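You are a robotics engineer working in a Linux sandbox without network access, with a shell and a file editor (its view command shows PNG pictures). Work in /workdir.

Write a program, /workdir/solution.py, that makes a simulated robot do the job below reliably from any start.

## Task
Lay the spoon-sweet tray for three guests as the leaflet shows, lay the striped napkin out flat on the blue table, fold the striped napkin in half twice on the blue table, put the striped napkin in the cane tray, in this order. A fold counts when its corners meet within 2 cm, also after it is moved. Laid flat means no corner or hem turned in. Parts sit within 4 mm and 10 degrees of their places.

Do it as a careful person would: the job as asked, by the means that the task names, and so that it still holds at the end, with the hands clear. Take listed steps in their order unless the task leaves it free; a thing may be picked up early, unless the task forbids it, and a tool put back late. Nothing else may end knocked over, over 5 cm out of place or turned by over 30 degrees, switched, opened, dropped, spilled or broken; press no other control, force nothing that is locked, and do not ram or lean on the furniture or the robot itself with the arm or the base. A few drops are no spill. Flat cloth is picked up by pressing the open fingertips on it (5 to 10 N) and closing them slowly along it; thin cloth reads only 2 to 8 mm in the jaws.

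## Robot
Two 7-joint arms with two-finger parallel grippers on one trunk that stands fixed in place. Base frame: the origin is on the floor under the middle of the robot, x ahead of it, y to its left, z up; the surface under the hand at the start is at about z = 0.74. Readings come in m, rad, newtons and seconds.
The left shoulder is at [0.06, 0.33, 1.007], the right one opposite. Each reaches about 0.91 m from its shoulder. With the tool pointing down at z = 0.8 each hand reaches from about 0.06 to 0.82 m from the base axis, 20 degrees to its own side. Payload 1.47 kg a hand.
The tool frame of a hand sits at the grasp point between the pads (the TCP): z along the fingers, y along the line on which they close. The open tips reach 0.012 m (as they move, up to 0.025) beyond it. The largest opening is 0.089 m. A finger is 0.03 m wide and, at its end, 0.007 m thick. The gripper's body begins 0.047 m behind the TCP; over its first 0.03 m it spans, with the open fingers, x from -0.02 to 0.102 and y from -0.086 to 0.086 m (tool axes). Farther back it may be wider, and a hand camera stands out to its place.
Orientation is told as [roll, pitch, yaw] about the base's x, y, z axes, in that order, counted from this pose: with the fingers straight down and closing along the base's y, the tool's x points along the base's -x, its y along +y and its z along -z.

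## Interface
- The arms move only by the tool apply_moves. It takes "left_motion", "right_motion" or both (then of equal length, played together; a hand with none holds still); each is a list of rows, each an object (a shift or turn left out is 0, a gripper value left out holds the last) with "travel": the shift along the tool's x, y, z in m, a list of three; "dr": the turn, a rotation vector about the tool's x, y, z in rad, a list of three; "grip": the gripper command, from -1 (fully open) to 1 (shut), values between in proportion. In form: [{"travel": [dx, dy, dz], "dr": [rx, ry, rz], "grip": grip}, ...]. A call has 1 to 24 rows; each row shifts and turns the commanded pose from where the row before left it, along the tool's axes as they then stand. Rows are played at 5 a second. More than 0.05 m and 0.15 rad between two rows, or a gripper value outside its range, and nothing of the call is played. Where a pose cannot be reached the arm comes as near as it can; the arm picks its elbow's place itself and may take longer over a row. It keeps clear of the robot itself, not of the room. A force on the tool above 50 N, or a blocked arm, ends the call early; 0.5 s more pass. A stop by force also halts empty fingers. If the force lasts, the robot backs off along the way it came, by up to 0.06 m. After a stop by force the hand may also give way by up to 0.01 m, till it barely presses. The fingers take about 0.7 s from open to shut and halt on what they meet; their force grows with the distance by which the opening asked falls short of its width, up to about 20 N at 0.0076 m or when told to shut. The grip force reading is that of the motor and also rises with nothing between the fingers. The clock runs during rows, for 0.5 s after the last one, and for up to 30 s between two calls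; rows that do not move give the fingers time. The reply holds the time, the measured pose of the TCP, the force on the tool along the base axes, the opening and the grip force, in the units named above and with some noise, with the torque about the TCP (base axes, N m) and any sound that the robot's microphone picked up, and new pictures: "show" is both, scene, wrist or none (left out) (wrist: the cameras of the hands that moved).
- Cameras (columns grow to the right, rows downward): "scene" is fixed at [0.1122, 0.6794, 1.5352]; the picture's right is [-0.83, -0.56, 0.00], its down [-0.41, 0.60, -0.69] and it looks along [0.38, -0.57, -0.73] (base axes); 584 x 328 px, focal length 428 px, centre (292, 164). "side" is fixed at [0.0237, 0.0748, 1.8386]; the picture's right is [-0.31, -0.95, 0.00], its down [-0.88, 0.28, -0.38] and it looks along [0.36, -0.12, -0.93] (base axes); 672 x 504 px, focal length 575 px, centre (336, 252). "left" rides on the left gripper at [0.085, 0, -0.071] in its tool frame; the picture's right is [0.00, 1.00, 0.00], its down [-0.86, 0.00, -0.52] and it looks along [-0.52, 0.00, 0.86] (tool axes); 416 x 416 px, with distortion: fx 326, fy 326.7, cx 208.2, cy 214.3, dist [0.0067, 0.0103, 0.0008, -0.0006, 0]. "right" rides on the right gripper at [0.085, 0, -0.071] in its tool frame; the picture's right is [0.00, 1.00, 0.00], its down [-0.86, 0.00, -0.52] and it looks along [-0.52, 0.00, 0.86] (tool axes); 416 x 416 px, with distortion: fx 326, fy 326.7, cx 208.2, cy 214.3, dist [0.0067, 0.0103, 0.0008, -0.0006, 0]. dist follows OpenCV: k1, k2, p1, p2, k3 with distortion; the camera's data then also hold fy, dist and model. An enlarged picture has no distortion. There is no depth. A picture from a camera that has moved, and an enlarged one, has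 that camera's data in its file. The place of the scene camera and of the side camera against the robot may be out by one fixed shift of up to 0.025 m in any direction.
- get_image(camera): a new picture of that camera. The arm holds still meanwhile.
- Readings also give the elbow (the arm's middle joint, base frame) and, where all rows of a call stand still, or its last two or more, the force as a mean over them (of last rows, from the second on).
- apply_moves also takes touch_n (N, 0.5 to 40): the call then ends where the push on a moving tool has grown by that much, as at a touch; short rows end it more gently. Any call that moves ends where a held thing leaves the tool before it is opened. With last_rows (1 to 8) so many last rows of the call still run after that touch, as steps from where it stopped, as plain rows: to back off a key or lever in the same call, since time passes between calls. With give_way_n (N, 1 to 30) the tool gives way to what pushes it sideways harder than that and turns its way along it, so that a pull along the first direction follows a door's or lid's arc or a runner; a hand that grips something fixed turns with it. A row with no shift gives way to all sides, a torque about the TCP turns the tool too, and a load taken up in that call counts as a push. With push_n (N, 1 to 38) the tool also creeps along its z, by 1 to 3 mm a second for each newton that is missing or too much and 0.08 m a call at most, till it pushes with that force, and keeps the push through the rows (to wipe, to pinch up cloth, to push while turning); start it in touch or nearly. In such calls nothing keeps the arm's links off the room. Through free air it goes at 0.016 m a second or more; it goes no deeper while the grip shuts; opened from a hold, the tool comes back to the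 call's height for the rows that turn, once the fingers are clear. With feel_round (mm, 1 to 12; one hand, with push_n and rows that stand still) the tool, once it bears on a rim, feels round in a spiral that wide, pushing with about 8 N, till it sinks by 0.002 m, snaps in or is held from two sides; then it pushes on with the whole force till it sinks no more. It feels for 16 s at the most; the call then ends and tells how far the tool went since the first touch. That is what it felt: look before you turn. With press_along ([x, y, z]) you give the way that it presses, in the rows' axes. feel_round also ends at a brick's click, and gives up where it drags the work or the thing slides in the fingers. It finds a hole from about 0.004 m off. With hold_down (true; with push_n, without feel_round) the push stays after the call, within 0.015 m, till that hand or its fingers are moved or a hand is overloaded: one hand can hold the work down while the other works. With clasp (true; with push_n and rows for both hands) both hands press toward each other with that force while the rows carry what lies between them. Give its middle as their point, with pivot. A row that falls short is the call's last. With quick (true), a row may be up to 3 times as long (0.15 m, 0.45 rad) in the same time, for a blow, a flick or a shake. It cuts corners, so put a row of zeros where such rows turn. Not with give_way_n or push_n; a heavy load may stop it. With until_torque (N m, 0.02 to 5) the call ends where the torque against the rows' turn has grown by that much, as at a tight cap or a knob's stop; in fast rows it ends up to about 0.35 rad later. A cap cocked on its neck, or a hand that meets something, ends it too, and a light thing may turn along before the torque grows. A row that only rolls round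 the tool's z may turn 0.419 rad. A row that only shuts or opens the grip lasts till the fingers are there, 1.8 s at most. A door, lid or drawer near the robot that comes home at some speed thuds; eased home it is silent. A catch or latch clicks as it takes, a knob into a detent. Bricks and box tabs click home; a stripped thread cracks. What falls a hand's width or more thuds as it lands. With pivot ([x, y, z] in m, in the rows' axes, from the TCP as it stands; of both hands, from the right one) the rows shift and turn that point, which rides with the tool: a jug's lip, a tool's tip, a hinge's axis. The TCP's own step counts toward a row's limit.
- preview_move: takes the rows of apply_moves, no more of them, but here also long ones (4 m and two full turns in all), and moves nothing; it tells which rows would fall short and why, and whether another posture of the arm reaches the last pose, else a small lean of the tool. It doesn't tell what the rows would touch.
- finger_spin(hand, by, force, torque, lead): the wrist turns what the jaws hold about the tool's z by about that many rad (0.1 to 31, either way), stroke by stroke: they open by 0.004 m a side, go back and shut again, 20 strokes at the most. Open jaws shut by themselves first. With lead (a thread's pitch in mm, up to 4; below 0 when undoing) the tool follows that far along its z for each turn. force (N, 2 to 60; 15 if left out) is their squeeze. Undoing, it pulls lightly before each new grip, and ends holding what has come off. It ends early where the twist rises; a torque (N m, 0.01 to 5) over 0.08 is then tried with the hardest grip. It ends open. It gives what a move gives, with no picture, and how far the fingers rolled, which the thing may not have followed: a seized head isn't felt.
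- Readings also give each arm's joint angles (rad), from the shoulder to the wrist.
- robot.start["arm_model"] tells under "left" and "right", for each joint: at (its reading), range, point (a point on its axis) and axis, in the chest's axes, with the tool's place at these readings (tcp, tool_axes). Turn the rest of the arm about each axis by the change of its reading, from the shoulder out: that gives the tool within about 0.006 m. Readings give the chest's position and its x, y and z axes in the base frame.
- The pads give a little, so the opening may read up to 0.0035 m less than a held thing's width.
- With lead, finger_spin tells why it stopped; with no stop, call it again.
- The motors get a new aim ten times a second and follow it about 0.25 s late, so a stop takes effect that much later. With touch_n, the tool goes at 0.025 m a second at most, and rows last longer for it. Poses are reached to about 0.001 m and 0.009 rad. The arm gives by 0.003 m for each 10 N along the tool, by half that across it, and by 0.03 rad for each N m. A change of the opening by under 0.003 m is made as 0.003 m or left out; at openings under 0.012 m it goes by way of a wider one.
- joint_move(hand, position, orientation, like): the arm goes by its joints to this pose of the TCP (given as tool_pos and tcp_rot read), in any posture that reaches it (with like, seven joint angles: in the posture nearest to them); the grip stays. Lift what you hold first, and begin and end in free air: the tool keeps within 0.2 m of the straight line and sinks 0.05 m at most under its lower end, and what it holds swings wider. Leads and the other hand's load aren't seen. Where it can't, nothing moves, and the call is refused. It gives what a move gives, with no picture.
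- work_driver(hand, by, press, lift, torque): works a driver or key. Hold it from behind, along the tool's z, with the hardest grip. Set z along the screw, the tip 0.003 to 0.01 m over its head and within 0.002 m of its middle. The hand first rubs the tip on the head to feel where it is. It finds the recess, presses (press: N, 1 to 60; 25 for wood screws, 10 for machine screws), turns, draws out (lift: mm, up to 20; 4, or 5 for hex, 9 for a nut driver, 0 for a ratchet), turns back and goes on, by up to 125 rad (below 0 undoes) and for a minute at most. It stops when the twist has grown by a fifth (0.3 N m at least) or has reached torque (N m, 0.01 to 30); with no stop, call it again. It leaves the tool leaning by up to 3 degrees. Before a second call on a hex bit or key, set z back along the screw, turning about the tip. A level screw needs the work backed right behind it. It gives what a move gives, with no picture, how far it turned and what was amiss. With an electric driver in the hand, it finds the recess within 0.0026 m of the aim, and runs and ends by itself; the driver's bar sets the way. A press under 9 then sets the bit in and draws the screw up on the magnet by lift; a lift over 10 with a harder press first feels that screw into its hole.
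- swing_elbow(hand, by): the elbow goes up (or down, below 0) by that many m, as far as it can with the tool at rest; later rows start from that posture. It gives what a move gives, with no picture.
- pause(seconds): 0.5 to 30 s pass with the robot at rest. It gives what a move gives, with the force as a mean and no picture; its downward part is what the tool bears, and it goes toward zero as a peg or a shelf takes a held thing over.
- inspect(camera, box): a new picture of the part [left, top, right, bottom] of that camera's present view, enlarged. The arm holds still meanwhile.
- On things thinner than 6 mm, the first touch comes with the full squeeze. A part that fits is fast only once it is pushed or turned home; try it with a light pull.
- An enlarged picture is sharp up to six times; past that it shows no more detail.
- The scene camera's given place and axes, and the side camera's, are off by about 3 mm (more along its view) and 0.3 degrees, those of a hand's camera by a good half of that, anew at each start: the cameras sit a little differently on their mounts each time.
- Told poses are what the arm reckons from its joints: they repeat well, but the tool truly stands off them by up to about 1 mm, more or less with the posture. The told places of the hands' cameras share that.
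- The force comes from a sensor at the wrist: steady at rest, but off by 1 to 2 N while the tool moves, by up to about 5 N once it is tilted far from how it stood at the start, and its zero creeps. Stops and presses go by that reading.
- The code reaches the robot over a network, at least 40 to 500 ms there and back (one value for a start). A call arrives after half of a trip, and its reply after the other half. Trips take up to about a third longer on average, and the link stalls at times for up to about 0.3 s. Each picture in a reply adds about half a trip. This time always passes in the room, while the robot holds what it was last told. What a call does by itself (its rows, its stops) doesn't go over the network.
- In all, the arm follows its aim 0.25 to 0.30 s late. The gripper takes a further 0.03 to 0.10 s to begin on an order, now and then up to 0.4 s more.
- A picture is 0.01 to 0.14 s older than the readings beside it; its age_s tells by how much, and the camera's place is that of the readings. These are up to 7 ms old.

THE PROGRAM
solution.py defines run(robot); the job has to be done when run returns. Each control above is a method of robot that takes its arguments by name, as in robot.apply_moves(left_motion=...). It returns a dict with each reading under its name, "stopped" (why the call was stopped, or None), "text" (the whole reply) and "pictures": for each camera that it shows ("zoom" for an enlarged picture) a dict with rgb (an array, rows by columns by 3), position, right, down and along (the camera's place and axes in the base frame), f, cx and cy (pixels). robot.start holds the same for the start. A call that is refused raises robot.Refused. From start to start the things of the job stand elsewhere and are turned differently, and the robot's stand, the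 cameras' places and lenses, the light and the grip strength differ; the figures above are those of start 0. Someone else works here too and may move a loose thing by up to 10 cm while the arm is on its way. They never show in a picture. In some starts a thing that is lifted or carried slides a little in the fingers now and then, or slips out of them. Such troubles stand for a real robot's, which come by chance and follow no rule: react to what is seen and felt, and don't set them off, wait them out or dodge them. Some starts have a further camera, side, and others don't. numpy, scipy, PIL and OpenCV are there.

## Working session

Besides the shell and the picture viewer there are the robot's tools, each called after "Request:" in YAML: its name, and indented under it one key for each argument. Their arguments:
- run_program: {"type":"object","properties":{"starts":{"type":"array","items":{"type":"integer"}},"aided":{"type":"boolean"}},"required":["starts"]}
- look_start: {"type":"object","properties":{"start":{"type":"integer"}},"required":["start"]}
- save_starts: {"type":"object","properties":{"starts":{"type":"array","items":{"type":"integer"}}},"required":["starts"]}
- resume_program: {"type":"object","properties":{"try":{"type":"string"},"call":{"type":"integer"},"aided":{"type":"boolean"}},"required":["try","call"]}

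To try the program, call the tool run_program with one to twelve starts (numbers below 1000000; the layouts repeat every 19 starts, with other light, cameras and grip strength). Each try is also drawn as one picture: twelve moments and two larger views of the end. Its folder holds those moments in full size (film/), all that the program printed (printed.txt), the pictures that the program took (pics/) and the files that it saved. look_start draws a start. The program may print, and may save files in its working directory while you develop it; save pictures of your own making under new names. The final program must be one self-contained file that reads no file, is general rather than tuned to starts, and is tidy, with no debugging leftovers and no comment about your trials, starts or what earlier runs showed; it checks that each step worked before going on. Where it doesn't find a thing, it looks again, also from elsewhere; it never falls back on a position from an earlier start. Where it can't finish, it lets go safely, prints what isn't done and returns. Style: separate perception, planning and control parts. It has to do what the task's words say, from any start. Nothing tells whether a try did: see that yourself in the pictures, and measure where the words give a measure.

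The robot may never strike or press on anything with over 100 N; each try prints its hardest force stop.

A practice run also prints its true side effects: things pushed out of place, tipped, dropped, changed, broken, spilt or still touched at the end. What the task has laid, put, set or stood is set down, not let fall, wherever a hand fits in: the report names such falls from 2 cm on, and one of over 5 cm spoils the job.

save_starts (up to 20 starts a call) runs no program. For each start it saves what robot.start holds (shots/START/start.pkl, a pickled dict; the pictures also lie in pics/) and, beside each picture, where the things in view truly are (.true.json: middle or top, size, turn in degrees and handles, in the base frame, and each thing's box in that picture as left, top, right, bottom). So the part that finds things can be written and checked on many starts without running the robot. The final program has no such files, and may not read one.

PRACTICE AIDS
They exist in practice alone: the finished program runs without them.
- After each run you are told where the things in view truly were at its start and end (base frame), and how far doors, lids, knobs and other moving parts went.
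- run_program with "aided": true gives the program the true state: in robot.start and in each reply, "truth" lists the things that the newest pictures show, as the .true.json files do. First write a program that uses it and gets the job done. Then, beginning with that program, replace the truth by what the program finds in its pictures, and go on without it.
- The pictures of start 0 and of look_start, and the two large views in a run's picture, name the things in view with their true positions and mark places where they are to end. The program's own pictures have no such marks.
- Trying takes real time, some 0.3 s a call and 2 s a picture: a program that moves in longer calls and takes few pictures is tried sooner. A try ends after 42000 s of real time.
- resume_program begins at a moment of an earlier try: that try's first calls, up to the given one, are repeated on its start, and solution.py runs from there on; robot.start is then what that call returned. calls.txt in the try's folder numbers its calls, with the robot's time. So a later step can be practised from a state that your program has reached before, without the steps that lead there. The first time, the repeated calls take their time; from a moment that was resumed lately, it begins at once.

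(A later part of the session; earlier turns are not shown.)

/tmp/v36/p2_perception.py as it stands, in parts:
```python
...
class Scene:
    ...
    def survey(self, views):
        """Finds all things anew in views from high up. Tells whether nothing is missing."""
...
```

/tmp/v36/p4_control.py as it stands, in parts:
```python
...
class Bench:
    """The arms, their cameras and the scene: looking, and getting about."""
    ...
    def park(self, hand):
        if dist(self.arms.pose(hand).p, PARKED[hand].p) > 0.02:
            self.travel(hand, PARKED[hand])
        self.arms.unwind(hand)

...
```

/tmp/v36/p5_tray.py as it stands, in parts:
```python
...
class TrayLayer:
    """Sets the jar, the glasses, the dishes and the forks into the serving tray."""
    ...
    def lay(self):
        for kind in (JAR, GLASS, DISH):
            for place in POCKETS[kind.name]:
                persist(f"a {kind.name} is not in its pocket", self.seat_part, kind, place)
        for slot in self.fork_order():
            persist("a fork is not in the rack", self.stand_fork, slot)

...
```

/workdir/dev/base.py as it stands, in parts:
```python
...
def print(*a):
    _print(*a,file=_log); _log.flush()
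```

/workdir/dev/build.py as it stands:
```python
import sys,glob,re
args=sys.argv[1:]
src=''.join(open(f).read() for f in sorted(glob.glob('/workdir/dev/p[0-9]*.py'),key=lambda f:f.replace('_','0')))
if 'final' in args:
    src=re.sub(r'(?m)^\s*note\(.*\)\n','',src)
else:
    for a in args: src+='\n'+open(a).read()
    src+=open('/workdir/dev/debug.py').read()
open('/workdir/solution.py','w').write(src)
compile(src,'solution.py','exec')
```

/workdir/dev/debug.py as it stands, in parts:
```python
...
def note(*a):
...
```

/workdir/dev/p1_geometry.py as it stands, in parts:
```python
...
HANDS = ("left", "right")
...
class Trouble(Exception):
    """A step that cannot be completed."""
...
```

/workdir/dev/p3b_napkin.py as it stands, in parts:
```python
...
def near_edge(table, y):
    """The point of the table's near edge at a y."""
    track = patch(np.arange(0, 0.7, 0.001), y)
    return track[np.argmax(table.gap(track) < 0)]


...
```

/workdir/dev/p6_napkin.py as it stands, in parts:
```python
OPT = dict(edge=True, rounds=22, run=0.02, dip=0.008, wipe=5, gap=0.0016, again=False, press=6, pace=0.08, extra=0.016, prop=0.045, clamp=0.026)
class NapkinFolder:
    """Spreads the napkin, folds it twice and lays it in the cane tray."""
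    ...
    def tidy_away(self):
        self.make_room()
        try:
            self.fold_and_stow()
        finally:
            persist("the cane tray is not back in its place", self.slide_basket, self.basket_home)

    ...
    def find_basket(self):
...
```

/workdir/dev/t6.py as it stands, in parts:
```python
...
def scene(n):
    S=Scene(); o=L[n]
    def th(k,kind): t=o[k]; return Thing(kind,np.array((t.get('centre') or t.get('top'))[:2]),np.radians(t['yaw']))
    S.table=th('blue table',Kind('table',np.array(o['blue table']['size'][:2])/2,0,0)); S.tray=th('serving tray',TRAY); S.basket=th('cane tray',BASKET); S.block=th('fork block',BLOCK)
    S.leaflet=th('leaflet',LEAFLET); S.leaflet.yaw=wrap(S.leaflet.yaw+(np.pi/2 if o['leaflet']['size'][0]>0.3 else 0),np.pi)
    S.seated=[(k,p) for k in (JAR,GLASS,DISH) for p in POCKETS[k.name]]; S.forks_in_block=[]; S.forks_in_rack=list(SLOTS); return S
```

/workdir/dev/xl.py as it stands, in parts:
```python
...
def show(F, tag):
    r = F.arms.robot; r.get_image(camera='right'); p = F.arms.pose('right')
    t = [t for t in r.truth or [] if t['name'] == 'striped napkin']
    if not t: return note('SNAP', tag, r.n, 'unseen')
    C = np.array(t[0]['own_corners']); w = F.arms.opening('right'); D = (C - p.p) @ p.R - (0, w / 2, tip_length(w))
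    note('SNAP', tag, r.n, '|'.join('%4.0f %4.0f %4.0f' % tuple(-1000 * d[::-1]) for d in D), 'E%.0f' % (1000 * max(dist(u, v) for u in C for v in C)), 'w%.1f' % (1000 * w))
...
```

```bash
cd /workdir/dev; cat > xk.py <<'EOF'
LIMIT = 42 * 60
TRAY_TOO = False
_view = NapkinFolder.view
def _timed_view(self):
    if _time.time() - _T0 > LIMIT: raise Trouble('time')
    return _view(self)
NapkinFolder.view = _timed_view
_lay = NapkinFolder.lay_in_basket
def _lay2(self):
    _lay(self); self.find_basket(); show(self, 'laid')
NapkinFolder.lay_in_basket = _lay2
def run(robot):
    OPT.update(rounds=90, again=True)
    B = Bench(robot); B.survey()
    if TRAY_TOO:
        try: TrayLayer(B).lay()
        except Trouble as t: note('TROUBLE', t)
    note('TRAY DONE', robot.n, 'edge', near_edge(B.scene.table, -0.2)); robot.tag = 'cloth'
    try: NapkinFolder(B).tidy_away()
    except Trouble as t: note('TROUBLE', t)
    for hand in HANDS: B.park(hand)
EOF
python3 build.py xl.py xk.py; cat cl.py; python3 -c "
for s in range(263,275): print(s, s%19, end='; ')"
```

```text
# compact cloth log: cl.py 'run*'
import sys,glob,re
for d in sorted(glob.glob('/workdir/runs/'+sys.argv[1]),key=lambda s:int(s.split('start')[-1])):
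    out=[]; on=False; opt={}
    for l in open(d+'/log.txt'):
        w=l.split()
        if l.startswith('TRAY DONE'): on=True
        if l.startswith('TROUBLE'): out.append('!'+l[8:50].strip())
        if not on: continue
        if l.startswith('OPT'): opt=dict(x.split('=') for x in w[1:])
        if l.startswith('SNAP view'):
            s=float(w[4]); m=re.search(r'box \[ ?(\d+) +(\d+)\] d (-?\d+)(?: T ([\d.]+) \[(.*?)\])?',l); D=sorted(map(int,m[5].split(','))) if m[5] else [0]*6
            x='d'+m[3] if s>0.85 else 'e%d[%s,%s]d%s'%(D[1],m[1],m[2],m[3]) if D[1]<50 and D[2]>220 else 'E%d[%s,%s]d%s'%(D[5],m[1],m[2],m[3]) if D[5]<90 else ''
            out.append('| #%s %d%s'%(w[2],round(s*100),x))
        elif l.startswith('WIPE'): out.append('WIPE%s'%opt.get('wipe',''))
        elif l.startswith('TURN'): out.append('TURN%.0f%s'%(57.3*float(w[2]),'' if float(w[3])>0 else 'no'))
        elif l.startswith('FLIP'): out.append('FLIP')
        elif l.startswith('TUG'): out.append('HI' if re.search(r'h0\.3',l) else 'tug')
        elif l.startswith('FOLD'): out.append('FOLD(%s)'%'/'.join('%.0f'%(1000*float(opt[k])) for k in ('clamp','ridge') if k in opt))
        elif l.startswith('STOW'): out.append('STOW')
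        elif l.startswith('PINCH'):
            m=re.search(r'opening=([\d.]+), push=(\d+), cover=([\d.]+), inset=([\d.]+), turn=([\d.]+)',l)
            k={('0.038','6'):'',('0.038','3'):'L',('0.038','4'):'A',('0.05','10'):'F',('0.044','3'):'I',('0.038','5'):'',('0.038','8'):'',('0.05','7'):'F',('0.06','8'):''}.get((m[1],m[2]),'%s/%s:'%(m[1][3:],m[2]))
            out.append(k+'/'.join(x[1:] for x in w[1:3] if x[0] in 'lr'))
        elif l.startswith('SETBACK'): out.append('x'+w[-2][:4]+w[-1][:4])
        elif l.startswith('ALL'): out.append('DONE')
        elif l.startswith('TRACE'): out.append('t:'+w[1])
        elif l.startswith('Traceback'): out.append('CRASH')
    print(d.split('start')[-1],' '.join(out)); print()
263 16; 264 17; 265 18; 266 0; 267 1; 268 2; 269 3; 270 4; 271 5; 272 6; 273 7; 274 8; 
```

Request:
run_program:
  starts: [264,266,267,268,269,270,271,272,275,276,278,279]
  aided: true

```text
start 264: the program ran to its end; ended at 1359 s after 476 calls; force stops 0; side effects: none; picture: runs/063_start264/film.png
truly, at the start (base frame, m): serving tray middle [0.507, 0.156, 0.761], turned -95.0 degrees; guest glass middle [0.638, 0.519, 0.778], turned -131.0 degrees; sweet dish middle [0.284, 0.322, 0.756], turned -142.0 degrees; sweet fork middle [0.256, 0.06, 0.8], turned -107.0 degrees; guest glass middle [0.552, 0.442, 0.778], turned 3.0 degrees; sweet dish middle [0.427, 0.437, 0.756], turned -121.0 degrees; sweet fork middle [0.249, 0.037, 0.8], turned -107.0 degrees; guest glass middle [0.383, 0.543, 0.778], turned 5.0 degrees; sweet dish middle [0.269, 0.227, 0.756], turned 175.0 degrees; sweet fork middle [0.247, 0.013, 0.8], turned -107.0 degrees; fig sweet jar middle [0.368, 0.13, 0.774], turned 1.0 degrees;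 striped napkin middle [0.403, -0.171, 0.755], its own corners [[0.322, -0.084, 0.741], [0.347, -0.138, 0.741], [0.49, -0.233, 0.741], [0.5, -0.122, 0.741]], 31% lying open; blue table top [0.555, 0.0, 0.74], turned 90.0 degrees; cane tray top [0.396, -0.445, 0.745], turned 76.0 degrees; fork block middle [0.251, 0.036, 0.757], turned -107.0 degrees; leaflet middle [0.745, 0.095, 0.873], turned -90.0 degrees
truly, at the end (base frame, m): serving tray middle [0.507, 0.156, 0.761], turned -95.0 degrees; guest glass middle [0.638, 0.519, 0.778], turned -131.0 degrees; sweet dish middle [0.284, 0.322, 0.756], turned -142.0 degrees; sweet fork middle [0.256, 0.06, 0.8], turned -107.0 degrees; guest glass middle [0.552, 0.442, 0.778], turned 3.0 degrees; sweet dish middle [0.427, 0.437, 0.756], turned -121.0 degrees; sweet fork middle [0.249, 0.037, 0.8], turned -107.0 degrees; guest glass middle [0.383, 0.543, 0.778], turned 5.0 degrees; sweet dish middle [0.269, 0.227, 0.756], turned 175.0 degrees; sweet fork middle [0.247, 0.013, 0.8], turned -107.0 degrees; fig sweet jar middle [0.368, 0.13, 0.774], turned 1.0 degrees; striped napkin middle [0.436, -0.244, 0.745], its own corners [[0.352, -0.335, 0.761], [0.61, -0.314, 0.748], [0.494, -0.068, 0.741], [0.276, -0.199, 0.75]], 84% lying open; blue table top [0.555, 0.0, 0.74], turned 90.0 degrees; cane tray top [0.395, -0.444, 0.745], turned 76.0 degrees; cane tray middle [0.395, -0.444, 0.751], turned -104.0 degrees

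start 266: the program ran to its end; ended at 1125 s after 440 calls; force stops 0; side effects: none; picture: runs/063_start266/film.png
truly, at the start (base frame, m): serving tray middle [0.536, 0.117, 0.761], turned -98.0 degrees; guest glass middle [0.411, 0.404, 0.778], turned 129.0 degrees; sweet dish middle [0.271, 0.227, 0.756], turned 111.0 degrees; sweet fork middle [0.344, 0.09, 0.8], turned -78.0 degrees; guest glass middle [0.54, 0.428, 0.778], turned 31.0 degrees; sweet dish middle [0.361, 0.3, 0.756], turned -75.0 degrees; sweet fork middle [0.349, 0.066, 0.8], turned -78.0 degrees; guest glass middle [0.496, 0.326, 0.778], turned 56.0 degrees; sweet dish middle [0.449, -0.097, 0.756], turned -111.0 degrees; sweet fork middle [0.359, 0.044, 0.8], turned -78.0 degrees; fig sweet jar middle [0.375, 0.199, 0.774], turned 131.0 degrees; striped napkin middle [0.468, -0.205, 0.755], its own corners [[0.357, -0.154, 0.741], [0.399, -0.19, 0.741], [0.548, -0.212, 0.741], [0.526, -0.112, 0.742]], 32% lying open; blue table top [0.605, -0.05, 0.74], turned 90.0 degrees; cane tray top [0.466, -0.45, 0.745], turned 128.0 degrees; fork block middle [0.352, 0.067, 0.757], turned -78.0 degrees; cane tray middle [0.466, -0.45, 0.751], turned -52.0 degrees
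truly, at the end (base frame, m): serving tray middle [0.536, 0.117, 0.761], turned -98.0 degrees; guest glass middle [0.411, 0.404, 0.778], turned 129.0 degrees; sweet dish middle [0.271, 0.227, 0.756], turned 111.0 degrees; sweet fork middle [0.344, 0.09, 0.8], turned -78.0 degrees; guest glass middle [0.54, 0.428, 0.778], turned 31.0 degrees; sweet dish middle [0.361, 0.3, 0.756], turned -75.0 degrees; sweet fork middle [0.349, 0.066, 0.8], turned -78.0 degrees; guest glass middle [0.496, 0.326, 0.778], turned 56.0 degrees; sweet dish middle [0.449, -0.097, 0.756], turned -111.0 degrees; sweet fork middle [0.359, 0.044, 0.8], turned -78.0 degrees; fig sweet jar middle [0.375, 0.199, 0.774], turned 131.0 degrees; striped napkin middle [0.43, -0.284, 0.753], its own corners [[0.391, -0.277, 0.741], [0.547, -0.262, 0.746], [0.465, -0.328, 0.754], [0.341, -0.33, 0.741]], 26% lying open; blue table top [0.605, -0.05, 0.74], turned 90.0 degrees; cane tray top [0.466, -0.448, 0.745], turned 128.0 degrees; cane tray middle [0.466, -0.448, 0.751], turned -52.0 degrees

start 267: the program ran to its end; ended at 1226 s after 502 calls; force stops 0; side effects: none; picture: runs/063_start267/film.png
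truly, at the start (base frame, m): serving tray middle [0.639, 0.168, 0.761], turned -98.0 degrees; guest glass middle [0.553, 0.379, 0.778], turned 1.0 degrees; sweet dish middle [0.465, 0.142, 0.756], turned -66.0 degrees; sweet fork middle [0.371, 0.147, 0.8], turned -94.0 degrees; guest glass middle [0.655, 0.409, 0.778], turned 173.0 degrees; sweet dish middle [0.732, 0.514, 0.756], turned -83.0 degrees; sweet fork middle [0.369, 0.124, 0.8], turned -94.0 degrees; guest glass middle [0.408, 0.441, 0.778], turned 123.0 degrees; sweet dish middle [0.44, 0.342, 0.756], turned 71.0 degrees; sweet fork middle [0.373, 0.099, 0.8], turned -94.0 degrees; fig sweet jar middle [0.42, -0.049, 0.774], turned -66.0 degrees; striped napkin middle [0.553, -0.135, 0.755], its own corners [[0.462, -0.07, 0.741], [0.481, -0.1, 0.741], [0.651, -0.175, 0.741], [0.624, -0.059, 0.741]], 31% lying open; blue table top [0.705, 0.05, 0.74], turned 90.0 degrees; cane tray top [0.606, -0.383, 0.745], turned 85.0 degrees; fork block middle [0.372, 0.123, 0.757], turned -94.0 degrees; cane tray middle [0.606, -0.383, 0.751], turned -95.0 degrees
truly, at the end (base frame, m): serving tray middle [0.639, 0.168, 0.761], turned -98.0 degrees; guest glass middle [0.553, 0.379, 0.778], turned 1.0 degrees; sweet dish middle [0.465, 0.142, 0.756], turned -66.0 degrees; sweet fork middle [0.371, 0.147, 0.8], turned -94.0 degrees; guest glass middle [0.655, 0.409, 0.778], turned 173.0 degrees; sweet dish middle [0.732, 0.514, 0.756], turned -83.0 degrees; sweet fork middle [0.369, 0.124, 0.8], turned -94.0 degrees; guest glass middle [0.408, 0.441, 0.778], turned 123.0 degrees; sweet dish middle [0.44, 0.342, 0.756], turned 71.0 degrees; sweet fork middle [0.373, 0.099, 0.8], turned -94.0 degrees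; fig sweet jar middle [0.42, -0.049, 0.774], turned -66.0 degrees; striped napkin middle [0.445, -0.156, 0.744], its own corners [[0.378, -0.228, 0.741], [0.393, -0.216, 0.741], [0.388, -0.218, 0.748], [0.376, -0.225, 0.744]], 28% lying open; blue table top [0.705, 0.05, 0.74], turned 90.0 degrees; cane tray top [0.607, -0.385, 0.745], turned 85.0 degrees

start 268: the program ran to its end; ended at 1345 s after 520 calls; force stops 0; side effects: none; picture: runs/063_start268/film.png
truly, at the start (base frame, m): serving tray middle [0.552, 0.145, 0.761], turned -79.0 degrees; guest glass middle [0.343, 0.307, 0.778], turned -174.0 degrees; sweet dish middle [0.424, 0.538, 0.756], turned 131.0 degrees; sweet fork middle [0.377, 0.152, 0.8], turned -87.0 degrees; guest glass middle [0.507, 0.425, 0.778], turned -89.0 degrees; sweet dish middle [0.394, -0.043, 0.756], turned 73.0 degrees; sweet fork middle [0.378, 0.128, 0.8], turned -87.0 degrees; guest glass middle [0.56, 0.351, 0.778], turned -61.0 degrees; sweet dish middle [0.36, 0.407, 0.756], turned 65.0 degrees; sweet fork middle [0.385, 0.105, 0.8], turned -87.0 degrees; fig sweet jar middle [0.669, 0.389, 0.774], turned -111.0 degrees; striped napkin middle [0.59, -0.135, 0.754], its own corners [[0.525, -0.038, 0.741], [0.532, -0.092, 0.741], [0.675, -0.209, 0.741], [0.687, -0.086, 0.742]], 31% lying open; blue table top [0.655, 0.05, 0.74], turned 90.0 degrees; cane tray top [0.504, -0.424, 0.745], turned 107.0 degrees; fork block middle [0.381, 0.129, 0.757], turned -87.0 degrees; leaflet middle [0.832, 0.27, 0.873], turned -86.0 degrees
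truly, at the end (base frame, m): serving tray middle [0.552, 0.145, 0.761], turned -79.0 degrees; guest glass middle [0.343, 0.307, 0.778], turned -174.0 degrees; sweet dish middle [0.424, 0.538, 0.756], turned 131.0 degrees; sweet fork middle [0.377, 0.152, 0.8], turned -87.0 degrees; guest glass middle [0.507, 0.425, 0.778], turned -89.0 degrees; sweet dish middle [0.392, -0.041, 0.762], turned 54.0 degrees; sweet fork middle [0.378, 0.128, 0.8], turned -87.0 degrees; guest glass middle [0.56, 0.351, 0.778], turned -61.0 degrees; sweet dish middle [0.36, 0.407, 0.756], turned 65.0 degrees; sweet fork middle [0.385, 0.105, 0.8], turned -87.0 degrees; fig sweet jar middle [0.669, 0.389, 0.774], turned -111.0 degrees; striped napkin middle [0.421, -0.215, 0.743], its own corners [[0.358, -0.076, 0.741], [0.358, -0.349, 0.743], [0.359, -0.353, 0.749], [0.364, -0.085, 0.749]], 50% lying open; blue table top [0.655, 0.05, 0.74], turned 90.0 degrees; cane tray top [0.504, -0.424, 0.745], turned 107.0 degrees

start 269: the program ran to its end; ended at 1256 s after 504 calls; force stops 0; side effects: none; picture: runs/063_start269/film.png
truly, at the start (base frame, m): serving tray middle [0.547, 0.307, 0.761], turned 179.0 degrees; guest glass middle [0.61, 0.615, 0.778], turned 96.0 degrees; sweet dish middle [0.35, 0.436, 0.756], turned -75.0 degrees; sweet fork middle [0.354, 0.165, 0.8], turned -87.0 degrees; guest glass middle [0.472, 0.483, 0.778], turned -132.0 degrees; sweet dish middle [0.442, 0.066, 0.756], turned 164.0 degrees; sweet fork middle [0.355, 0.141, 0.8], turned -87.0 degrees; guest glass middle [0.466, 0.592, 0.778], turned 16.0 degrees; sweet dish middle [0.344, 0.267, 0.756], turned 86.0 degrees; sweet fork middle [0.362, 0.117, 0.8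], turned -87.0 degrees; fig sweet jar middle [0.541, 0.13, 0.774], turned 20.0 degrees; striped napkin middle [0.555, -0.143, 0.757], its own corners [[0.453, -0.093, 0.741], [0.492, -0.126, 0.74], [0.652, -0.169, 0.741], [0.611, -0.056, 0.744]], 31% lying open; blue table top [0.655, 0.05, 0.74], turned 90.0 degrees; cane tray top [0.518, -0.403, 0.745], turned 58.0 degrees; fork block middle [0.358, 0.141, 0.757], turned -87.0 degrees
truly, at the end (base frame, m): serving tray middle [0.547, 0.307, 0.761], turned 179.0 degrees; guest glass middle [0.61, 0.615, 0.778], turned 96.0 degrees; sweet dish middle [0.35, 0.436, 0.756], turned -75.0 degrees; sweet fork middle [0.354, 0.165, 0.8], turned -87.0 degrees; guest glass middle [0.472, 0.483, 0.778], turned -132.0 degrees; sweet dish middle [0.442, 0.066, 0.756], turned 164.0 degrees; sweet fork middle [0.355, 0.141, 0.8], turned -87.0 degrees; guest glass middle [0.466, 0.592, 0.778], turned 16.0 degrees; sweet dish middle [0.344, 0.267, 0.756], turned 86.0 degrees; sweet fork middle [0.362, 0.117, 0.8], turned -87.0 degrees; fig sweet jar middle [0.541, 0.13, 0.774], turned 20.0 degrees; striped napkin middle [0.442, -0.114, 0.747], its own corners [[0.461, -0.26, 0.741], [0.418, -0.103, 0.74], [0.366, -0.151, 0.741], [0.568, -0.134, 0.745]], 40% lying open; blue table top [0.655, 0.05, 0.74], turned 90.0 degrees; cane tray top [0.516, -0.402, 0.745], turned 58.0 degrees

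start 270: the program ran to its end; ended at 1259 s after 448 calls; force stops 0; side effects: none; picture: runs/063_start270/film.png
truly, at the start (base frame, m): serving tray middle [0.659, 0.162, 0.761], turned -85.0 degrees; guest glass middle [0.589, 0.51, 0.778], turned -46.0 degrees; sweet dish middle [0.456, 0.215, 0.756], turned 45.0 degrees; sweet fork middle [0.368, 0.094, 0.8], turned -90.0 degrees; guest glass middle [0.738, 0.478, 0.778], turned 169.0 degrees; sweet dish middle [0.434, -0.114, 0.756], turned -166.0 degrees; sweet fork middle [0.368, 0.07, 0.8], turned -90.0 degrees; guest glass middle [0.579, 0.387, 0.778], turned 10.0 degrees; sweet dish middle [0.524, 0.105, 0.756], turned -177.0 degrees; sweet fork middle [0.374, 0.046, 0.8], turned -90.0 degrees; fig sweet jar middle [0.443, 0.466, 0.774], turned 85.0 degrees; striped napkin middle [0.571, -0.184, 0.756], its own corners [[0.468, -0.134, 0.742], [0.498, -0.181, 0.741], [0.658, -0.187, 0.741], [0.639, -0.099, 0.741]], 30% lying open; blue table top [0.705, 0.0, 0.74], turned 90.0 degrees; cane tray top [0.579, -0.453, 0.745], turned 126.0 degrees; fork block middle [0.371, 0.07, 0.757], turned -90.0 degrees; cane tray middle [0.579, -0.453, 0.751], turned -54.0 degrees
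truly, at the end (base frame, m): serving tray middle [0.659, 0.162, 0.761], turned -85.0 degrees; guest glass middle [0.589, 0.51, 0.778], turned -46.0 degrees; sweet dish middle [0.456, 0.215, 0.756], turned 45.0 degrees; sweet fork middle [0.368, 0.094, 0.8], turned -90.0 degrees; guest glass middle [0.738, 0.478, 0.778], turned 169.0 degrees; sweet dish middle [0.434, -0.114, 0.756], turned -166.0 degrees; sweet fork middle [0.368, 0.07, 0.8], turned -90.0 degrees; guest glass middle [0.579, 0.387, 0.778], turned 10.0 degrees; sweet dish middle [0.524, 0.105, 0.756], turned -177.0 degrees; fig sweet jar middle [0.443, 0.466, 0.774], turned 85.0 degrees; striped napkin middle [0.537, -0.285, 0.753], its own corners [[0.498, -0.342, 0.741], [0.544, -0.324, 0.754], [0.586, -0.253, 0.741], [0.659, -0.225, 0.741]], 32% lying open; blue table top [0.705, 0.0, 0.74], turned 90.0 degrees; cane tray top [0.58, -0.453, 0.745], turned 126.0 degrees

start 271: the program ran to its end; ended at 1291 s after 539 calls; force stops 0; side effects: none; picture: runs/063_start271/film.png
truly, at the start (base frame, m): serving tray middle [0.5, 0.161, 0.761], turned -88.0 degrees; guest glass middle [0.548, 0.362, 0.778], turned 13.0 degrees; sweet dish middle [0.247, 0.571, 0.756], turned -149.0 degrees; sweet fork middle [0.229, 0.097, 0.8], turned -84.0 degrees; guest glass middle [0.446, 0.391, 0.778], turned -71.0 degrees; sweet dish middle [0.266, 0.238, 0.756], turned 27.0 degrees; sweet fork middle [0.232, 0.073, 0.8], turned -84.0 degrees; guest glass middle [0.665, 0.523, 0.778], turned -148.0 degrees; sweet dish middle [0.356, 0.393, 0.756], turned -42.0 degrees; sweet fork middle [0.239, 0.05, 0.8], turned -84.0 degrees; fig sweet jar middle [0.368, 0.093, 0.774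], turned 10.0 degrees; striped napkin middle [0.443, -0.072, 0.755], its own corners [[0.349, -0.006, 0.741], [0.369, -0.031, 0.741], [0.537, -0.113, 0.741], [0.535, -0.006, 0.741]], 31% lying open; blue table top [0.555, 0.05, 0.74], turned 90.0 degrees; cane tray top [0.367, -0.377, 0.745], turned 111.0 degrees; fork block middle [0.234, 0.073, 0.757], turned -84.0 degrees; cane tray middle [0.367, -0.377, 0.751], turned -69.0 degrees
truly, at the end (base frame, m): serving tray middle [0.5, 0.161, 0.761], turned -88.0 degrees; guest glass middle [0.548, 0.362, 0.778], turned 13.0 degrees; sweet dish middle [0.247, 0.571, 0.756], turned -149.0 degrees; sweet fork middle [0.229, 0.097, 0.8], turned -84.0 degrees; guest glass middle [0.446, 0.391, 0.778], turned -71.0 degrees; sweet dish middle [0.266, 0.238, 0.756], turned 27.0 degrees; sweet fork middle [0.232, 0.073, 0.8], turned -84.0 degrees; guest glass middle [0.665, 0.523, 0.778], turned -148.0 degrees; sweet dish middle [0.356, 0.393, 0.756], turned -42.0 degrees; sweet fork middle [0.239, 0.05, 0.8], turned -84.0 degrees; fig sweet jar middle [0.368, 0.093, 0.774], turned 10.0 degrees; striped napkin middle [0.424, -0.217, 0.748], its own corners [[0.259, -0.185, 0.741], [0.325, -0.29, 0.752], [0.562, -0.309, 0.748], [0.494, -0.061, 0.741]], 63% lying open; blue table top [0.555, 0.05, 0.74], turned 90.0 degrees; cane tray top [0.366, -0.377, 0.745], turned 111.0 degrees; cane tray middle [0.366, -0.377, 0.751], turned -69.0 degrees

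start 272: the program ran to its end; ended at 1351 s after 489 calls; force stops 0; side effects: none; picture: runs/063_start272/film.png
truly, at the start (base frame, m): serving tray middle [0.587, 0.133, 0.761], turned 97.0 degrees; guest glass middle [0.51, 0.386, 0.778], turned 24.0 degrees; sweet dish middle [0.587, 0.474, 0.756], turned -128.0 degrees; sweet fork middle [0.392, 0.166, 0.8], turned -74.0 degrees; guest glass middle [0.688, 0.409, 0.778], turned 110.0 degrees; sweet dish middle [0.481, 0.522, 0.756], turned 177.0 degrees; sweet fork middle [0.398, 0.143, 0.8], turned -74.0 degrees; guest glass middle [0.674, 0.534, 0.778], turned 107.0 degrees; sweet dish middle [0.405, 0.371, 0.756], turned 119.0 degrees; sweet fork middle [0.41, 0.121, 0.8], turned -74.0 degrees; fig sweet jar middle [0.358, -0.063, 0.774], turned -71.0 degrees; striped napkin middle [0.524, -0.186, 0.754], its own corners [[0.444, -0.099, 0.741], [0.47, -0.148, 0.741], [0.616, -0.259, 0.741], [0.63, -0.158, 0.741]], 31% lying open; blue table top [0.705, 0.0, 0.74], turned 90.0 degrees; cane tray top [0.61, -0.466, 0.745], turned 111.0 degrees; fork block middle [0.401, 0.143, 0.757], turned -74.0 degrees; cane tray middle [0.61, -0.466, 0.751], turned -69.0 degrees
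truly, at the end (base frame, m): serving tray middle [0.604, 0.139, 0.761], turned 103.0 degrees; guest glass middle [0.51, 0.386, 0.778], turned 24.0 degrees; sweet dish middle [0.587, 0.474, 0.756], turned -128.0 degrees; sweet fork middle [0.392, 0.166, 0.8], turned -74.0 degrees; guest glass middle [0.688, 0.409, 0.778], turned 110.0 degrees; sweet dish middle [0.481, 0.522, 0.756], turned 177.0 degrees; sweet fork middle [0.398, 0.143, 0.8], turned -74.0 degrees; guest glass middle [0.674, 0.534, 0.778], turned 107.0 degrees; sweet dish middle [0.405, 0.371, 0.756], turned 119.0 degrees; sweet fork middle [0.41, 0.121, 0.8], turned -74.0 degrees; fig sweet jar middle [0.358, -0.063, 0.774], turned -71.0 degrees; striped napkin middle [0.535, -0.22, 0.742], its own corners [[0.358, -0.153, 0.741], [0.486, -0.379, 0.741], [0.713, -0.29, 0.741], [0.602, -0.046, 0.748]], 95% lying open; blue table top [0.705, 0.0, 0.74], turned 90.0 degrees; cane tray top [0.61, -0.466, 0.745], turned 111.0 degrees

start 275: the program ran to its end; ended at 1241 s after 512 calls; force stops 0; side effects: none; picture: runs/063_start275/film.png
truly, at the start (base frame, m): serving tray middle [0.475, 0.11, 0.761], turned 83.0 degrees; guest glass middle [0.462, 0.503, 0.778], turned -168.0 degrees; sweet dish middle [0.505, 0.406, 0.756], turned -30.0 degrees; sweet fork middle [0.335, 0.031, 0.8], turned -97.0 degrees; guest glass middle [0.293, 0.155, 0.778], turned 68.0 degrees; sweet dish middle [0.29, 0.471, 0.756], turned 27.0 degrees; sweet fork middle [0.333, 0.007, 0.8], turned -97.0 degrees; guest glass middle [0.613, 0.295, 0.778], turned -95.0 degrees; sweet dish middle [0.257, 0.045, 0.756], turned -92.0 degrees; sweet fork middle [0.335, -0.017, 0.8],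 turned -97.0 degrees; fig sweet jar middle [0.344, 0.361, 0.774], turned -122.0 degrees; striped napkin middle [0.466, -0.163, 0.755], its own corners [[0.364, -0.108, 0.741], [0.402, -0.15, 0.741], [0.569, -0.194, 0.741], [0.53, -0.083, 0.741]], 31% lying open; blue table top [0.555, 0.0, 0.74], turned 90.0 degrees; cane tray top [0.455, -0.472, 0.745], turned 126.0 degrees; fork block middle [0.335, 0.007, 0.757], turned -97.0 degrees; leaflet middle [0.767, 0.158, 0.873], turned -94.0 degrees
truly, at the end (base frame, m): serving tray middle [0.475, 0.11, 0.761], turned 83.0 degrees; guest glass middle [0.462, 0.503, 0.778], turned -168.0 degrees; sweet dish middle [0.505, 0.406, 0.756], turned -30.0 degrees; sweet fork middle [0.335, 0.031, 0.8], turned -97.0 degrees; guest glass middle [0.293, 0.155, 0.778], turned 68.0 degrees; sweet dish middle [0.29, 0.471, 0.756], turned 27.0 degrees; sweet fork middle [0.333, 0.007, 0.8], turned -97.0 degrees; guest glass middle [0.613, 0.295, 0.778], turned -95.0 degrees; sweet dish middle [0.257, 0.045, 0.756], turned -92.0 degrees; fig sweet jar middle [0.344, 0.361, 0.774], turned -122.0 degrees; striped napkin middle [0.418, -0.262, 0.744], its own corners [[0.598, -0.328, 0.741], [0.465, -0.088, 0.746], [0.241, -0.217, 0.741], [0.365, -0.416, 0.741]], 85% lying open; blue table top [0.555, 0.0, 0.74], turned 90.0 degrees; cane tray top [0.455, -0.472, 0.745], turned 126.0 degrees; cane tray middle [0.455, -0.472, 0.751], turned -54.0 degrees

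start 276: the program ran to its end; ended at 1509 s after 558 calls; force stops 0; side effects: none; picture: runs/063_start276/film.png
truly, at the start (base frame, m): serving tray middle [0.49, 0.172, 0.761], turned 93.0 degrees; guest glass middle [0.345, 0.267, 0.778], turned -20.0 degrees; sweet dish middle [0.254, 0.487, 0.756], turned -87.0 degrees; sweet fork middle [0.326, 0.159, 0.8], turned -77.0 degrees; guest glass middle [0.367, 0.458, 0.778], turned -129.0 degrees; sweet dish middle [0.245, 0.258, 0.756], turned 72.0 degrees; sweet fork middle [0.332, 0.136, 0.8], turned -77.0 degrees; guest glass middle [0.669, 0.419, 0.778], turned 86.0 degrees; sweet dish middle [0.242, -0.049, 0.756], turned 64.0 degrees; sweet fork middle [0.342, 0.114, 0.8], turned -77.0 degrees; fig sweet jar middle [0.339, -0.063, 0.774], turned 80.0 degrees; striped napkin middle [0.462, -0.177, 0.755], its own corners [[0.355, -0.131, 0.741], [0.386, -0.174, 0.741], [0.557, -0.199, 0.741], [0.511, -0.081, 0.741]], 32% lying open; blue table top [0.555, 0.0, 0.74], turned 90.0 degrees; cane tray top [0.312, -0.421, 0.745], turned 85.0 degrees; fork block middle [0.334, 0.137, 0.757], turned -77.0 degrees; leaflet middle [0.756, 0.089, 0.873], turned -87.0 degrees
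truly, at the end (base frame, m): serving tray middle [0.49, 0.172, 0.761], turned 93.0 degrees; guest glass middle [0.345, 0.267, 0.778], turned -20.0 degrees; sweet dish middle [0.254, 0.487, 0.756], turned -87.0 degrees; sweet fork middle [0.326, 0.159, 0.8], turned -77.0 degrees; guest glass middle [0.367, 0.458, 0.778], turned -129.0 degrees; sweet dish middle [0.245, 0.258, 0.756], turned 72.0 degrees; sweet fork middle [0.332, 0.136, 0.8], turned -77.0 degrees; guest glass middle [0.669, 0.419, 0.778], turned 86.0 degrees; sweet dish middle [0.242, -0.049, 0.756], turned 64.0 degrees; sweet fork middle [0.342, 0.114, 0.8], turned -77.0 degrees; fig sweet jar middle [0.339, -0.063, 0.774], turned 80.0 degrees; striped napkin middle [0.541, -0.278, 0.749], its own corners [[0.649, -0.381, 0.743], [0.53, -0.179, 0.741], [0.621, -0.303, 0.754], [0.396, -0.33, 0.741]], 46% lying open; blue table top [0.555, 0.0, 0.74], turned 90.0 degrees; cane tray top [0.309, -0.423, 0.745], turned 85.0 degrees; cane tray middle [0.309, -0.423, 0.751], turned -95.0 degrees

start 278: the program ran to its end; ended at 1309 s after 513 calls; force stops 0; side effects: none; picture: runs/063_start278/film.png
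truly, at the start (base frame, m): serving tray middle [0.576, 0.188, 0.761], turned -91.0 degrees; guest glass middle [0.486, 0.5, 0.778], turned 63.0 degrees; sweet dish middle [0.655, 0.618, 0.756], turned 164.0 degrees; sweet fork middle [0.331, 0.151, 0.8], turned -97.0 degrees; guest glass middle [0.347, 0.513, 0.778], turned -124.0 degrees; sweet dish middle [0.445, 0.377, 0.756], turned -93.0 degrees; sweet fork middle [0.328, 0.127, 0.8], turned -97.0 degrees; guest glass middle [0.449, 0.246, 0.778], turned 61.0 degrees; sweet dish middle [0.355, 0.366, 0.756], turned 163.0 degrees; sweet fork middle [0.33, 0.103, 0.8], turned -97.0 degrees; fig sweet jar middle [0.441, 0.144, 0.774], turned -108.0 degrees; striped napkin middle [0.508, -0.042, 0.756], its own corners [[0.399, 0.0, 0.741], [0.44, -0.036, 0.741], [0.592, -0.049, 0.741], [0.527, 0.047, 0.769]], 33% lying open; blue table top [0.655, 0.1, 0.74], turned 90.0 degrees; cane tray top [0.416, -0.315, 0.745], turned 100.0 degrees; fork block middle [0.331, 0.127, 0.757], turned -97.0 degrees; cane tray middle [0.416, -0.315, 0.751], turned -80.0 degrees
truly, at the end (base frame, m): serving tray middle [0.576, 0.188, 0.761], turned -91.0 degrees; guest glass middle [0.486, 0.5, 0.778], turned 63.0 degrees; sweet dish middle [0.655, 0.618, 0.756], turned 164.0 degrees; sweet fork middle [0.331, 0.151, 0.8], turned -97.0 degrees; guest glass middle [0.347, 0.513, 0.778], turned -124.0 degrees; sweet dish middle [0.445, 0.377, 0.756], turned -93.0 degrees; sweet fork middle [0.328, 0.127, 0.8], turned -97.0 degrees; guest glass middle [0.449, 0.246, 0.778], turned 61.0 degrees; sweet dish middle [0.355, 0.366, 0.756], turned 163.0 degrees; sweet fork middle [0.33, 0.103, 0.8], turned -97.0 degrees;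 fig sweet jar middle [0.441, 0.144, 0.774], turned -108.0 degrees; striped napkin middle [0.419, -0.138, 0.75], its own corners [[0.323, -0.137, 0.741], [0.369, -0.216, 0.741], [0.352, -0.192, 0.741], [0.327, -0.136, 0.751]], 27% lying open; blue table top [0.655, 0.1, 0.74], turned 90.0 degrees; cane tray top [0.414, -0.316, 0.745], turned 100.0 degrees

start 279: the program ran to its end; ended at 1288 s after 537 calls; force stops 0; side effects: none; picture: runs/063_start279/film.png
truly, at the start (base frame, m): serving tray middle [0.46, 0.054, 0.761], turned -85.0 degrees; guest glass middle [0.29, 0.212, 0.778], turned -11.0 degrees; sweet dish middle [0.356, 0.381, 0.756], turned 0.0 degrees; sweet fork middle [0.235, -0.066, 0.8], turned -67.0 degrees; guest glass middle [0.612, 0.421, 0.778], turned -18.0 degrees; sweet dish middle [0.515, 0.477, 0.756], turned 86.0 degrees; sweet fork middle [0.244, -0.088, 0.8], turned -67.0 degrees; guest glass middle [0.473, 0.35, 0.778], turned 53.0 degrees; sweet dish middle [0.299, 0.076, 0.756], turned 1.0 degrees; sweet fork middle [0.258, -0.109, 0.8], turned -67.0 degrees; fig sweet jar middle [0.387, 0.279, 0.774], turned -122.0 degrees; striped napkin middle [0.386, -0.23, 0.754], its own corners [[0.285, -0.172, 0.742], [0.305, -0.214, 0.741], [0.479, -0.256, 0.741], [0.47, -0.152, 0.741]], 31% lying open; blue table top [0.555, -0.05, 0.74], turned 90.0 degrees; cane tray top [0.404, -0.491, 0.745], turned 56.0 degrees; fork block middle [0.246, -0.087, 0.757], turned -67.0 degrees; leaflet middle [0.751, 0.151, 0.873], turned -88.0 degrees
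truly, at the end (base frame, m): serving tray middle [0.462, 0.066, 0.761], turned -84.0 degrees; guest glass middle [0.29, 0.212, 0.778], turned -11.0 degrees; sweet dish middle [0.356, 0.381, 0.756], turned 0.0 degrees; sweet fork middle [0.235, -0.066, 0.8], turned -67.0 degrees; guest glass middle [0.612, 0.421, 0.778], turned -18.0 degrees; sweet dish middle [0.515, 0.477, 0.756], turned 86.0 degrees; sweet fork middle [0.244, -0.088, 0.8], turned -67.0 degrees; guest glass middle [0.473, 0.35, 0.778], turned 53.0 degrees; sweet dish middle [0.299, 0.076, 0.756], turned 1.0 degrees; sweet fork middle [0.258, -0.109, 0.8], turned -67.0 degrees; fig sweet jar middle [0.387, 0.279, 0.774], turned -122.0 degrees; striped napkin middle [0.392, -0.292, 0.745], its own corners [[0.328, -0.43, 0.754], [0.524, -0.357, 0.75], [0.455, -0.116, 0.741], [0.241, -0.253, 0.757]], 77% lying open; cane tray top [0.403, -0.49, 0.745], turned 56.0 degrees; cane tray middle [0.403, -0.49, 0.751], turned -124.0 degrees
```

```bash
cd /workdir/dev; python3 cl.py '063*'
```

```text
264 | #51 33 tug 2.4 | #62 32 tug L8.8 | #75 31 HI A2.0 | #87 45 2.0/1.5 t:short | #105 76 2.0/2.4 | #124 101d5 FOLD() 37/7:2.0/3.6 | #141 53e28[140,283]d5 TURN90 | #154 53e26[140,280]d4 FOLD() 44/8:5.6 44/8:2.4/9.2 | #174 31E65[162,165]d31 tug L6.0 | #186 36 A4.1/1.5 | #209 54 2.0/3.2 | #226 91d12 2.0/2.0 | #245 101d12 WIPE | #253 101d12 WIPE | #261 101d11 WIPE | #269 102d5 FOLD() 37/7:2.0/2.0 | #287 53e14[139,282]d3 TURN90 | #297 52e14[139,279]d4 FOLD() 44/8:4.1 44/8:4.1/2.4 | #317 28E26[143,148]d4 TURN-20 | #326 24E27[145,147]d6 STOW DONE F6.8 | #384 32 tug L2.4 | #395 32 HI A2.0 | #407 41 2.4/3.2 | #427 49 2.4/4.4 t:short t:short t:short t:short | #447 97d14 2.0/2.0 t:short t:short t:short !time

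266 | #50 35 tug 3.1 | #61 45 2.5/3.1 | #80 82 1.9/1.9 | #98 103d2 FOLD() 37/7:1.9/1.9 | #115 53e8[140,280]d4 TURN90 | #126 53e8[139,278]d2 FOLD() 44/8:4.3 44/8:4.0/2.8 | #145 28E13[143,147]d4 TURN-19 | #154 24E15[141,146]d6 TURN0 | #163 25E14[143,145]d11 STOW DONE F6.5 | #196 23E59[126,161]d16 HI L4.0 | #208 26 HI A2.5 | #220 27 HI 1.9 | #232 31 I1.5/4.7 | #251 32 F8.4/4.7 | #268 88d4 2.5/1.9 | #287 100d8 WIPE | #295 102d5 FOLD() 37/7:1.9/1.9 | #312 53e12[140,280]d4 TURN90 | #323 53e11[141,280]d4 FOLD() 44/8:3.7 44/8:3.7/2.5 | #342 28E16[143,146]d7 TURN-19 | #351 24E18[143,146]d8 STOW DONE F10.9 | #384 34 L4.7/1.9 | #401 37 A4.0/4.3 | #418 40 HI 3.7 !time

267 | #52 33 tug 3.9 | #65 21 HI L3.6 | #77 37 7.5/3.3 | #94 57 3.3/2.1 | #113 87d48 TURN-87 | #122 79 2.4/3.6 | #139 102d19 WIPE | #147 102d6 FOLD() 37/7:2.1/2.1 | #164 53e7[142,283]d5 TURN76 | #174 53e7[141,280]d4 FOLD() 44/8:3.6 44/8:3.6/3.3 | #194 27E11[143,144]d3 TURN-20 | #204 24E16[144,144]d6 STOW DONE F10.5 | #236 50 L0.0/4.8 xmissit | #253 51 A2.1/2.4 | #271 93d14 2.1/2.4 | #288 104d4 FOLD() 37/7:2.1/2.1 | #305 53e6[140,280]d4 TURN76 | #316 52e7[140,277]d6 FOLD() 44/8:3.9 44/8:2.4/2.7 | #336 27E9[141,145]d5 TURN-20 | #346 24E12[141,146]d8 STOW F10.8 xcanetray | #376 50 L1.5/2.4 | #393 58 2.4/2.1 | #410 101d6 2.4/2.4 | #427 99d5 2.1/2.4 | #444 104d4 FOLD() 37/7:2.1/3.6 | #461 53e15[140,286]d9 TURN76 | #471 52e14[142,280]d11 FOLD() 44/8:3.3 44/8:3.3/2.4 !time

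268 | #51 34 tug 2.4 | #62 34 tug L4.8 | #73 32 A2.7/2.0 | #90 66 9.6/8.4 | #107 87d7 4.4/8.0 | #124 101d6 2.0/2.0 | #141 102d4 FOLD() 37/7:2.0/2.0 | #158 53e6[140,281]d4 TURN76 | #168 53e6[139,279]d3 FOLD() 44/8:6.0 44/8:2.4/3.2 | #188 27E7[140,145]d4 TURN-19 | #197 24E13[141,146]d5 STOW F8.0 xcanetray | #277 21E73[123,147]d17 HI L4.8 | #289 41e23[140,252]d29 7.2/2.7 | #306 52 10.4/10.4 | #323 92d9 2.0/2.0 | #340 98d19 WIPE | #348 99d11 WIPE | #356 99d10 6.8/2.0 | #376 95d8 2.0/2.0 | #393 103d8 WIPE | #401 103d7 FLIP 4.4/2.0 | #417 63 2.0/2.0 | #434 101d10 WIPE | #442 101d5 2.0/2.0 | #459 103d5 2.0/2.0 | #476 102d7 3.6/2.0 | #493 104d6 FOLD() 37/7:2.0/2.0 !time

269 | #52 33 tug 4.2 | #63 46 1.9/6.8 | #83 86d15 1.9/1.9 | #101 102d9 WIPE | #109 102d5 FOLD() 37/7:1.9/1.9 | #126 53e10[141,284]d5 TURN90 | #137 53e10[142,284]d6 FOLD() 44/8:5.3 44/8:2.3/1.9 | #157 31E84[164,172]d25 L8.4/1.5 | #175 65 1.9/1.9 | #193 105d5 FOLD() 37/7:1.9/1.9 | #210 54e9[141,283]d3 TURN90 | #220 53e8[142,283]d5 FOLD() 44/8:5.3 44/8:4.9/0.8 xmissit | #239 52e7[143,282]d5 FOLD() 44/8:2.3 44/8:2.3/0.4 xmissit | #258 50e7[149,279]d12 L1.9/5.3 | #277 54e49[152,290]d7 A4.2/2.7 | #294 45e15[137,283]d11 HI 5.3 | #306 37 I6.5/5.7 t:lost | #329 49 1.9/10.6 | #348 64 1.9/1.9 | #365 94d17 1.9/1.9 | #382 103d8 WIPE | #390 103d5 FOLD() 37/7:1.9/1.9 | #407 52e11[140,284]d3 TURN90 | #416 52e9[142,282]d6 FOLD() 44/8:2.7 44/8:2.7/2.3 | #436 31E74[163,168]d39 tug L0.0 xmissit | #446 31E72[161,172]d30 A2.3/2.3 | #464 34 HI 0.0 xmissit | #474 34 I6.8/1.9 !time

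270 | #51 32 tug 2.4 | #62 32 tug L6.0 | #74 27 HI A2.0 | #86 32 HI 2.4 | #98 30 I9.2/9.5 | #119 30 HI F9.5 | #131 32 HI L1.5 | #143 40 5.6/6.8 | #161 39 L0.0/4.4 xmissit | #176 39 A1.5/7.7 | #193 48 8.3/2.0 | #213 74 2.0/2.0 | #230 102d9 WIPE | #238 102d4 FOLD() 37/7:2.0/2.0 | #255 53e21[139,284]d4 TURN61 | #264 53e23[139,282]d5 FOLD() 44/8:2.4 44/8:2.4/10.4 | #284 31E78[163,175]d29 tug L7.1 | #297 32E76[168,175]d21 HI A8.0 | #309 30 HI 1.5 | #321 30 I0.0/4.1 xmissit | #336 34 F8.3/3.2 | #357 37 HI L2.0 | #369 38 HI A10.9 | #382 44 0.0/2.0 xmissit | #401 44 tug L6.0 | #412 46 A0.0/0.9 xmissit | #426 46 HI 2.0 !time

271 | #50 34 tug 2.4 | #61 44 2.0/10.4 | #78 80 2.0/2.4 | #98 97d4 2.4/2.0 t:short t:short t:short | #117 97d6 2.0/2.0 | #135 104d2 FOLD() 37/7:2.0/2.0 | #153 54e7[140,283]d4 TURN90 | #162 53e7[141,281]d3 FOLD() 44/8:5.2 44/8:2.4/2.8 | #181 27E42[142,146]d4 TURN-20 | #191 24E40[141,151]d3 TURN1 | #200 25E41[142,151]d9 STOW F9.6 xcanetray | #230 42 L2.4/2.0 | #247 69 5.2/2.4 | #264 95d8 2.0/2.0 | #282 99d8 2.0/2.0 | #300 99d8 2.4/2.0 | #317 99d9 2.0/2.0 | #335 104d6 FOLD() 37/7:2.0/2.0 | #352 53e12[140,282]d4 TURN90 | #362 53e12[140,282]d4 FOLD() 44/8:4.4 44/8:2.4/3.2 | #382 27E29[143,147]d6 TURN-24 | #392 24E29[144,149]d3 TURN-1 | #401 25E28[146,148]d11 STOW F4.0 xcanetray | #457 26E40[141,147]d5 HI L6.4 | #469 27E46[144,148]d5 HI A4.0 | #481 20E45[129,140]d11 HI 2.0 | #493 40 2.4/7.6 | #510 65 2.0/2.0 !time

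272 | #51 34 tug 2.4 | #62 35 tug L6.8 | #74 35 A2.4/8.4 | #91 44 7.6/7.6 t:lost | #109 37 L7.2/9.2 | #129 50 2.4/2.0 | #148 94d13 2.0/2.0 | #165 95d10 1.6/4.0 | #182 100d13 WIPE | #190 100d14 FLIP 2.0/2.0 | #206 60 4.4/2.0 | #223 101d10 WIPE | #231 101d6 2.0/2.0 | #248 102d12 WIPE | #256 102d7 WIPE | #264 102d5 2.0/2.0 | #281 96d6 2.0/2.0 | #298 102d5 2.0/2.0 | #317 104d5 FOLD() 37/7:2.0/2.0 | #334 54e10[141,285]d6 TURN76 | #344 54e10[141,282]d6 FOLD() 44/8:2.4 44/8:2.4/2.0 | #364 30E72[156,176]d29 tug L2.4 | #375 37 8.4/6.4 | #395 40 L4.8/2.0 | #412 34 A8.8/6.4 | #429 60 2.0/4.4 | #446 101d15 WIPE | #454 101d8 WIPE | #462 101d8 2.0/2.0 !time

275 | #52 33 tug 2.3 | #63 36 tug L0.0 xmissit | #74 35 A2.3/2.6 | #93 57 2.0/2.0 t:short t:short t:short t:short | #114 87d7 TURN-84 | #123 76 1.7/2.0 | #142 101d8 WIPE | #155 102d7 WIPE | #163 102d7 2.0/2.0 t:short t:short | #181 104d3 FOLD() 37/7:2.0/2.0 | #198 53e9[140,284]d5 TURN90 | #208 53e8[141,284]d5 FOLD() 44/8:5.0 44/8:4.3/2.6 | #230 28E27[142,146]d8 TURN-19 | #241 24E28[145,146]d4 STOW DONE F10.6 | #273 34 L2.3/2.0 | #290 52 5.0/3.3 | #308 52 L2.3/2.3 | #326 56 A2.0/5.0 | #345 60 HI 2.0 | #357 38 I18.8/18.5 | #381 33 HI F7.3 | #393 34 L6.3/1.3 | #418 37 HI A1.7 | #430 35 2.6/8.9 | #450 48 8.9/2.0 | #467 83 2.0/2.0 | #485 95d9 2.0/2.0 !time

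276 | #77 33 tug 2.0 | #88 37 L1.7/2.3 | #107 58 1.7/2.0 | #126 99d11 WIPE | #134 99d10 2.9/2.0 | #151 94d12 2.0/2.0 | #169 101d13 WIPE | #177 101d11 FLIP 2.0/2.0 | #195 63 5.5/2.0 | #212 100d11 WIPE | #220 101d7 WIPE | #228 101d5 2.0/4.1 | #245 95d5 2.0/2.0 | #262 102d12 WIPE | #270 102d4 2.0/2.0 | #287 101d5 2.0/2.0 | #304 102d5 2.0/4.9 | #321 101d9 WIPE | #329 102d5 FOLD() 37/7:2.0/2.0 | #346 53e16[139,284]d4 TURN90 | #356 53e17[139,283]d4 FOLD() 44/8:5.2 44/8:2.3/2.9 | #376 28E33[142,150]d8 TURN-25 | #386 24E31[144,146]d4 TURN-2 | #395 25E31[146,148]d12 STOW DONE F7.2 | #478 26 HI L2.3 | #490 35 2.9/6.1 | #508 45 2.0/2.3 t:short t:short t:short t:short | #529 57 8.7/2.0 !time

278 | #50 35 tug 2.9 | #61 44 2.4/3.2 | #78 86d12 2.4/1.9 | #97 103d6 FOLD() 37/7:1.9/1.9 | #114 53e8[141,281]d4 TURN90 | #125 53e8[142,279]d6 FOLD() 44/8:4.0 44/8:3.5/2.9 | #144 27E9[143,144]d5 TURN-19 | #154 23E12[141,143]d7 STOW DONE F8.8 | #214 25 L4.8/2.4 | #232 28 A7.2/1.9 | #251 29 HI 3.2 | #263 41 3.5/9.1 | #281 51 4.5/9.1 | #298 61 1.9/2.4 | #315 103d3 FOLD() 37/7:3.2/1.9 | #332 50e8[140,281]d4 TURN90 | #341 50e6[142,281]d5 FOLD() 44/8:3.2 44/8:3.2/1.9 | #362 30 L1.9/0.0 xmissit | #376 31 A1.9/2.4 | #393 60 1.9/4.0 | #411 84 2.4/1.9 | #428 89d8 1.9/1.9 | #445 102d8 WIPE | #453 102d6 FOLD() 37/7:1.9/1.9 | #470 51e6[141,281]d6 TURN90 | #480 50e5[143,282]d7 FOLD() 44/8:1.6 44/8:1.6/8.3 !time

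279 | #51 33 tug 2.3 t:short | #63 35 L1.9/5.7 | #87 64 1.9/1.9 t:short t:short t:short t:short t:short | #108 101d4 FOLD() 37/7:1.9/1.9 | #126 49e36[137,282]d8 L1.9/3.0 | #144 48 A1.9/8.0 | #164 95d19 WIPE | #172 97d15 WIPE | #180 99d12 WIPE | #188 99d7 WIPE | #196 99d7 1.9/1.9 t:short t:short t:short | #215 102d4 FOLD() 37/7:1.9/1.9 | #232 50e7[139,280]d4 TURN90 | #242 51e7[139,280]d4 FOLD() 44/8:5.7 44/8:5.7/3.0 | #261 27E24[145,146]d8 HI L1.5 | #273 30 A2.7/7.2 | #293 34 HI 1.9 | #305 27 I1.1/6.1 | #326 34 2.3/6.8 | #346 36 L2.7/2.3 | #365 38 HI A2.3 | #378 50 1.9/3.0 | #397 56 1.9/1.9 t:short | #415 99d9 WIPE | #423 99d9 1.9/1.5 | #442 99d14 WIPE | #450 99d12 FLIP 1.9/2.3 | #468 57 1.9/1.9 | #486 99d11 WIPE | #494 100d16 FLIP 1.9/1.9 | #510 60 1.9/1.9 !time
```

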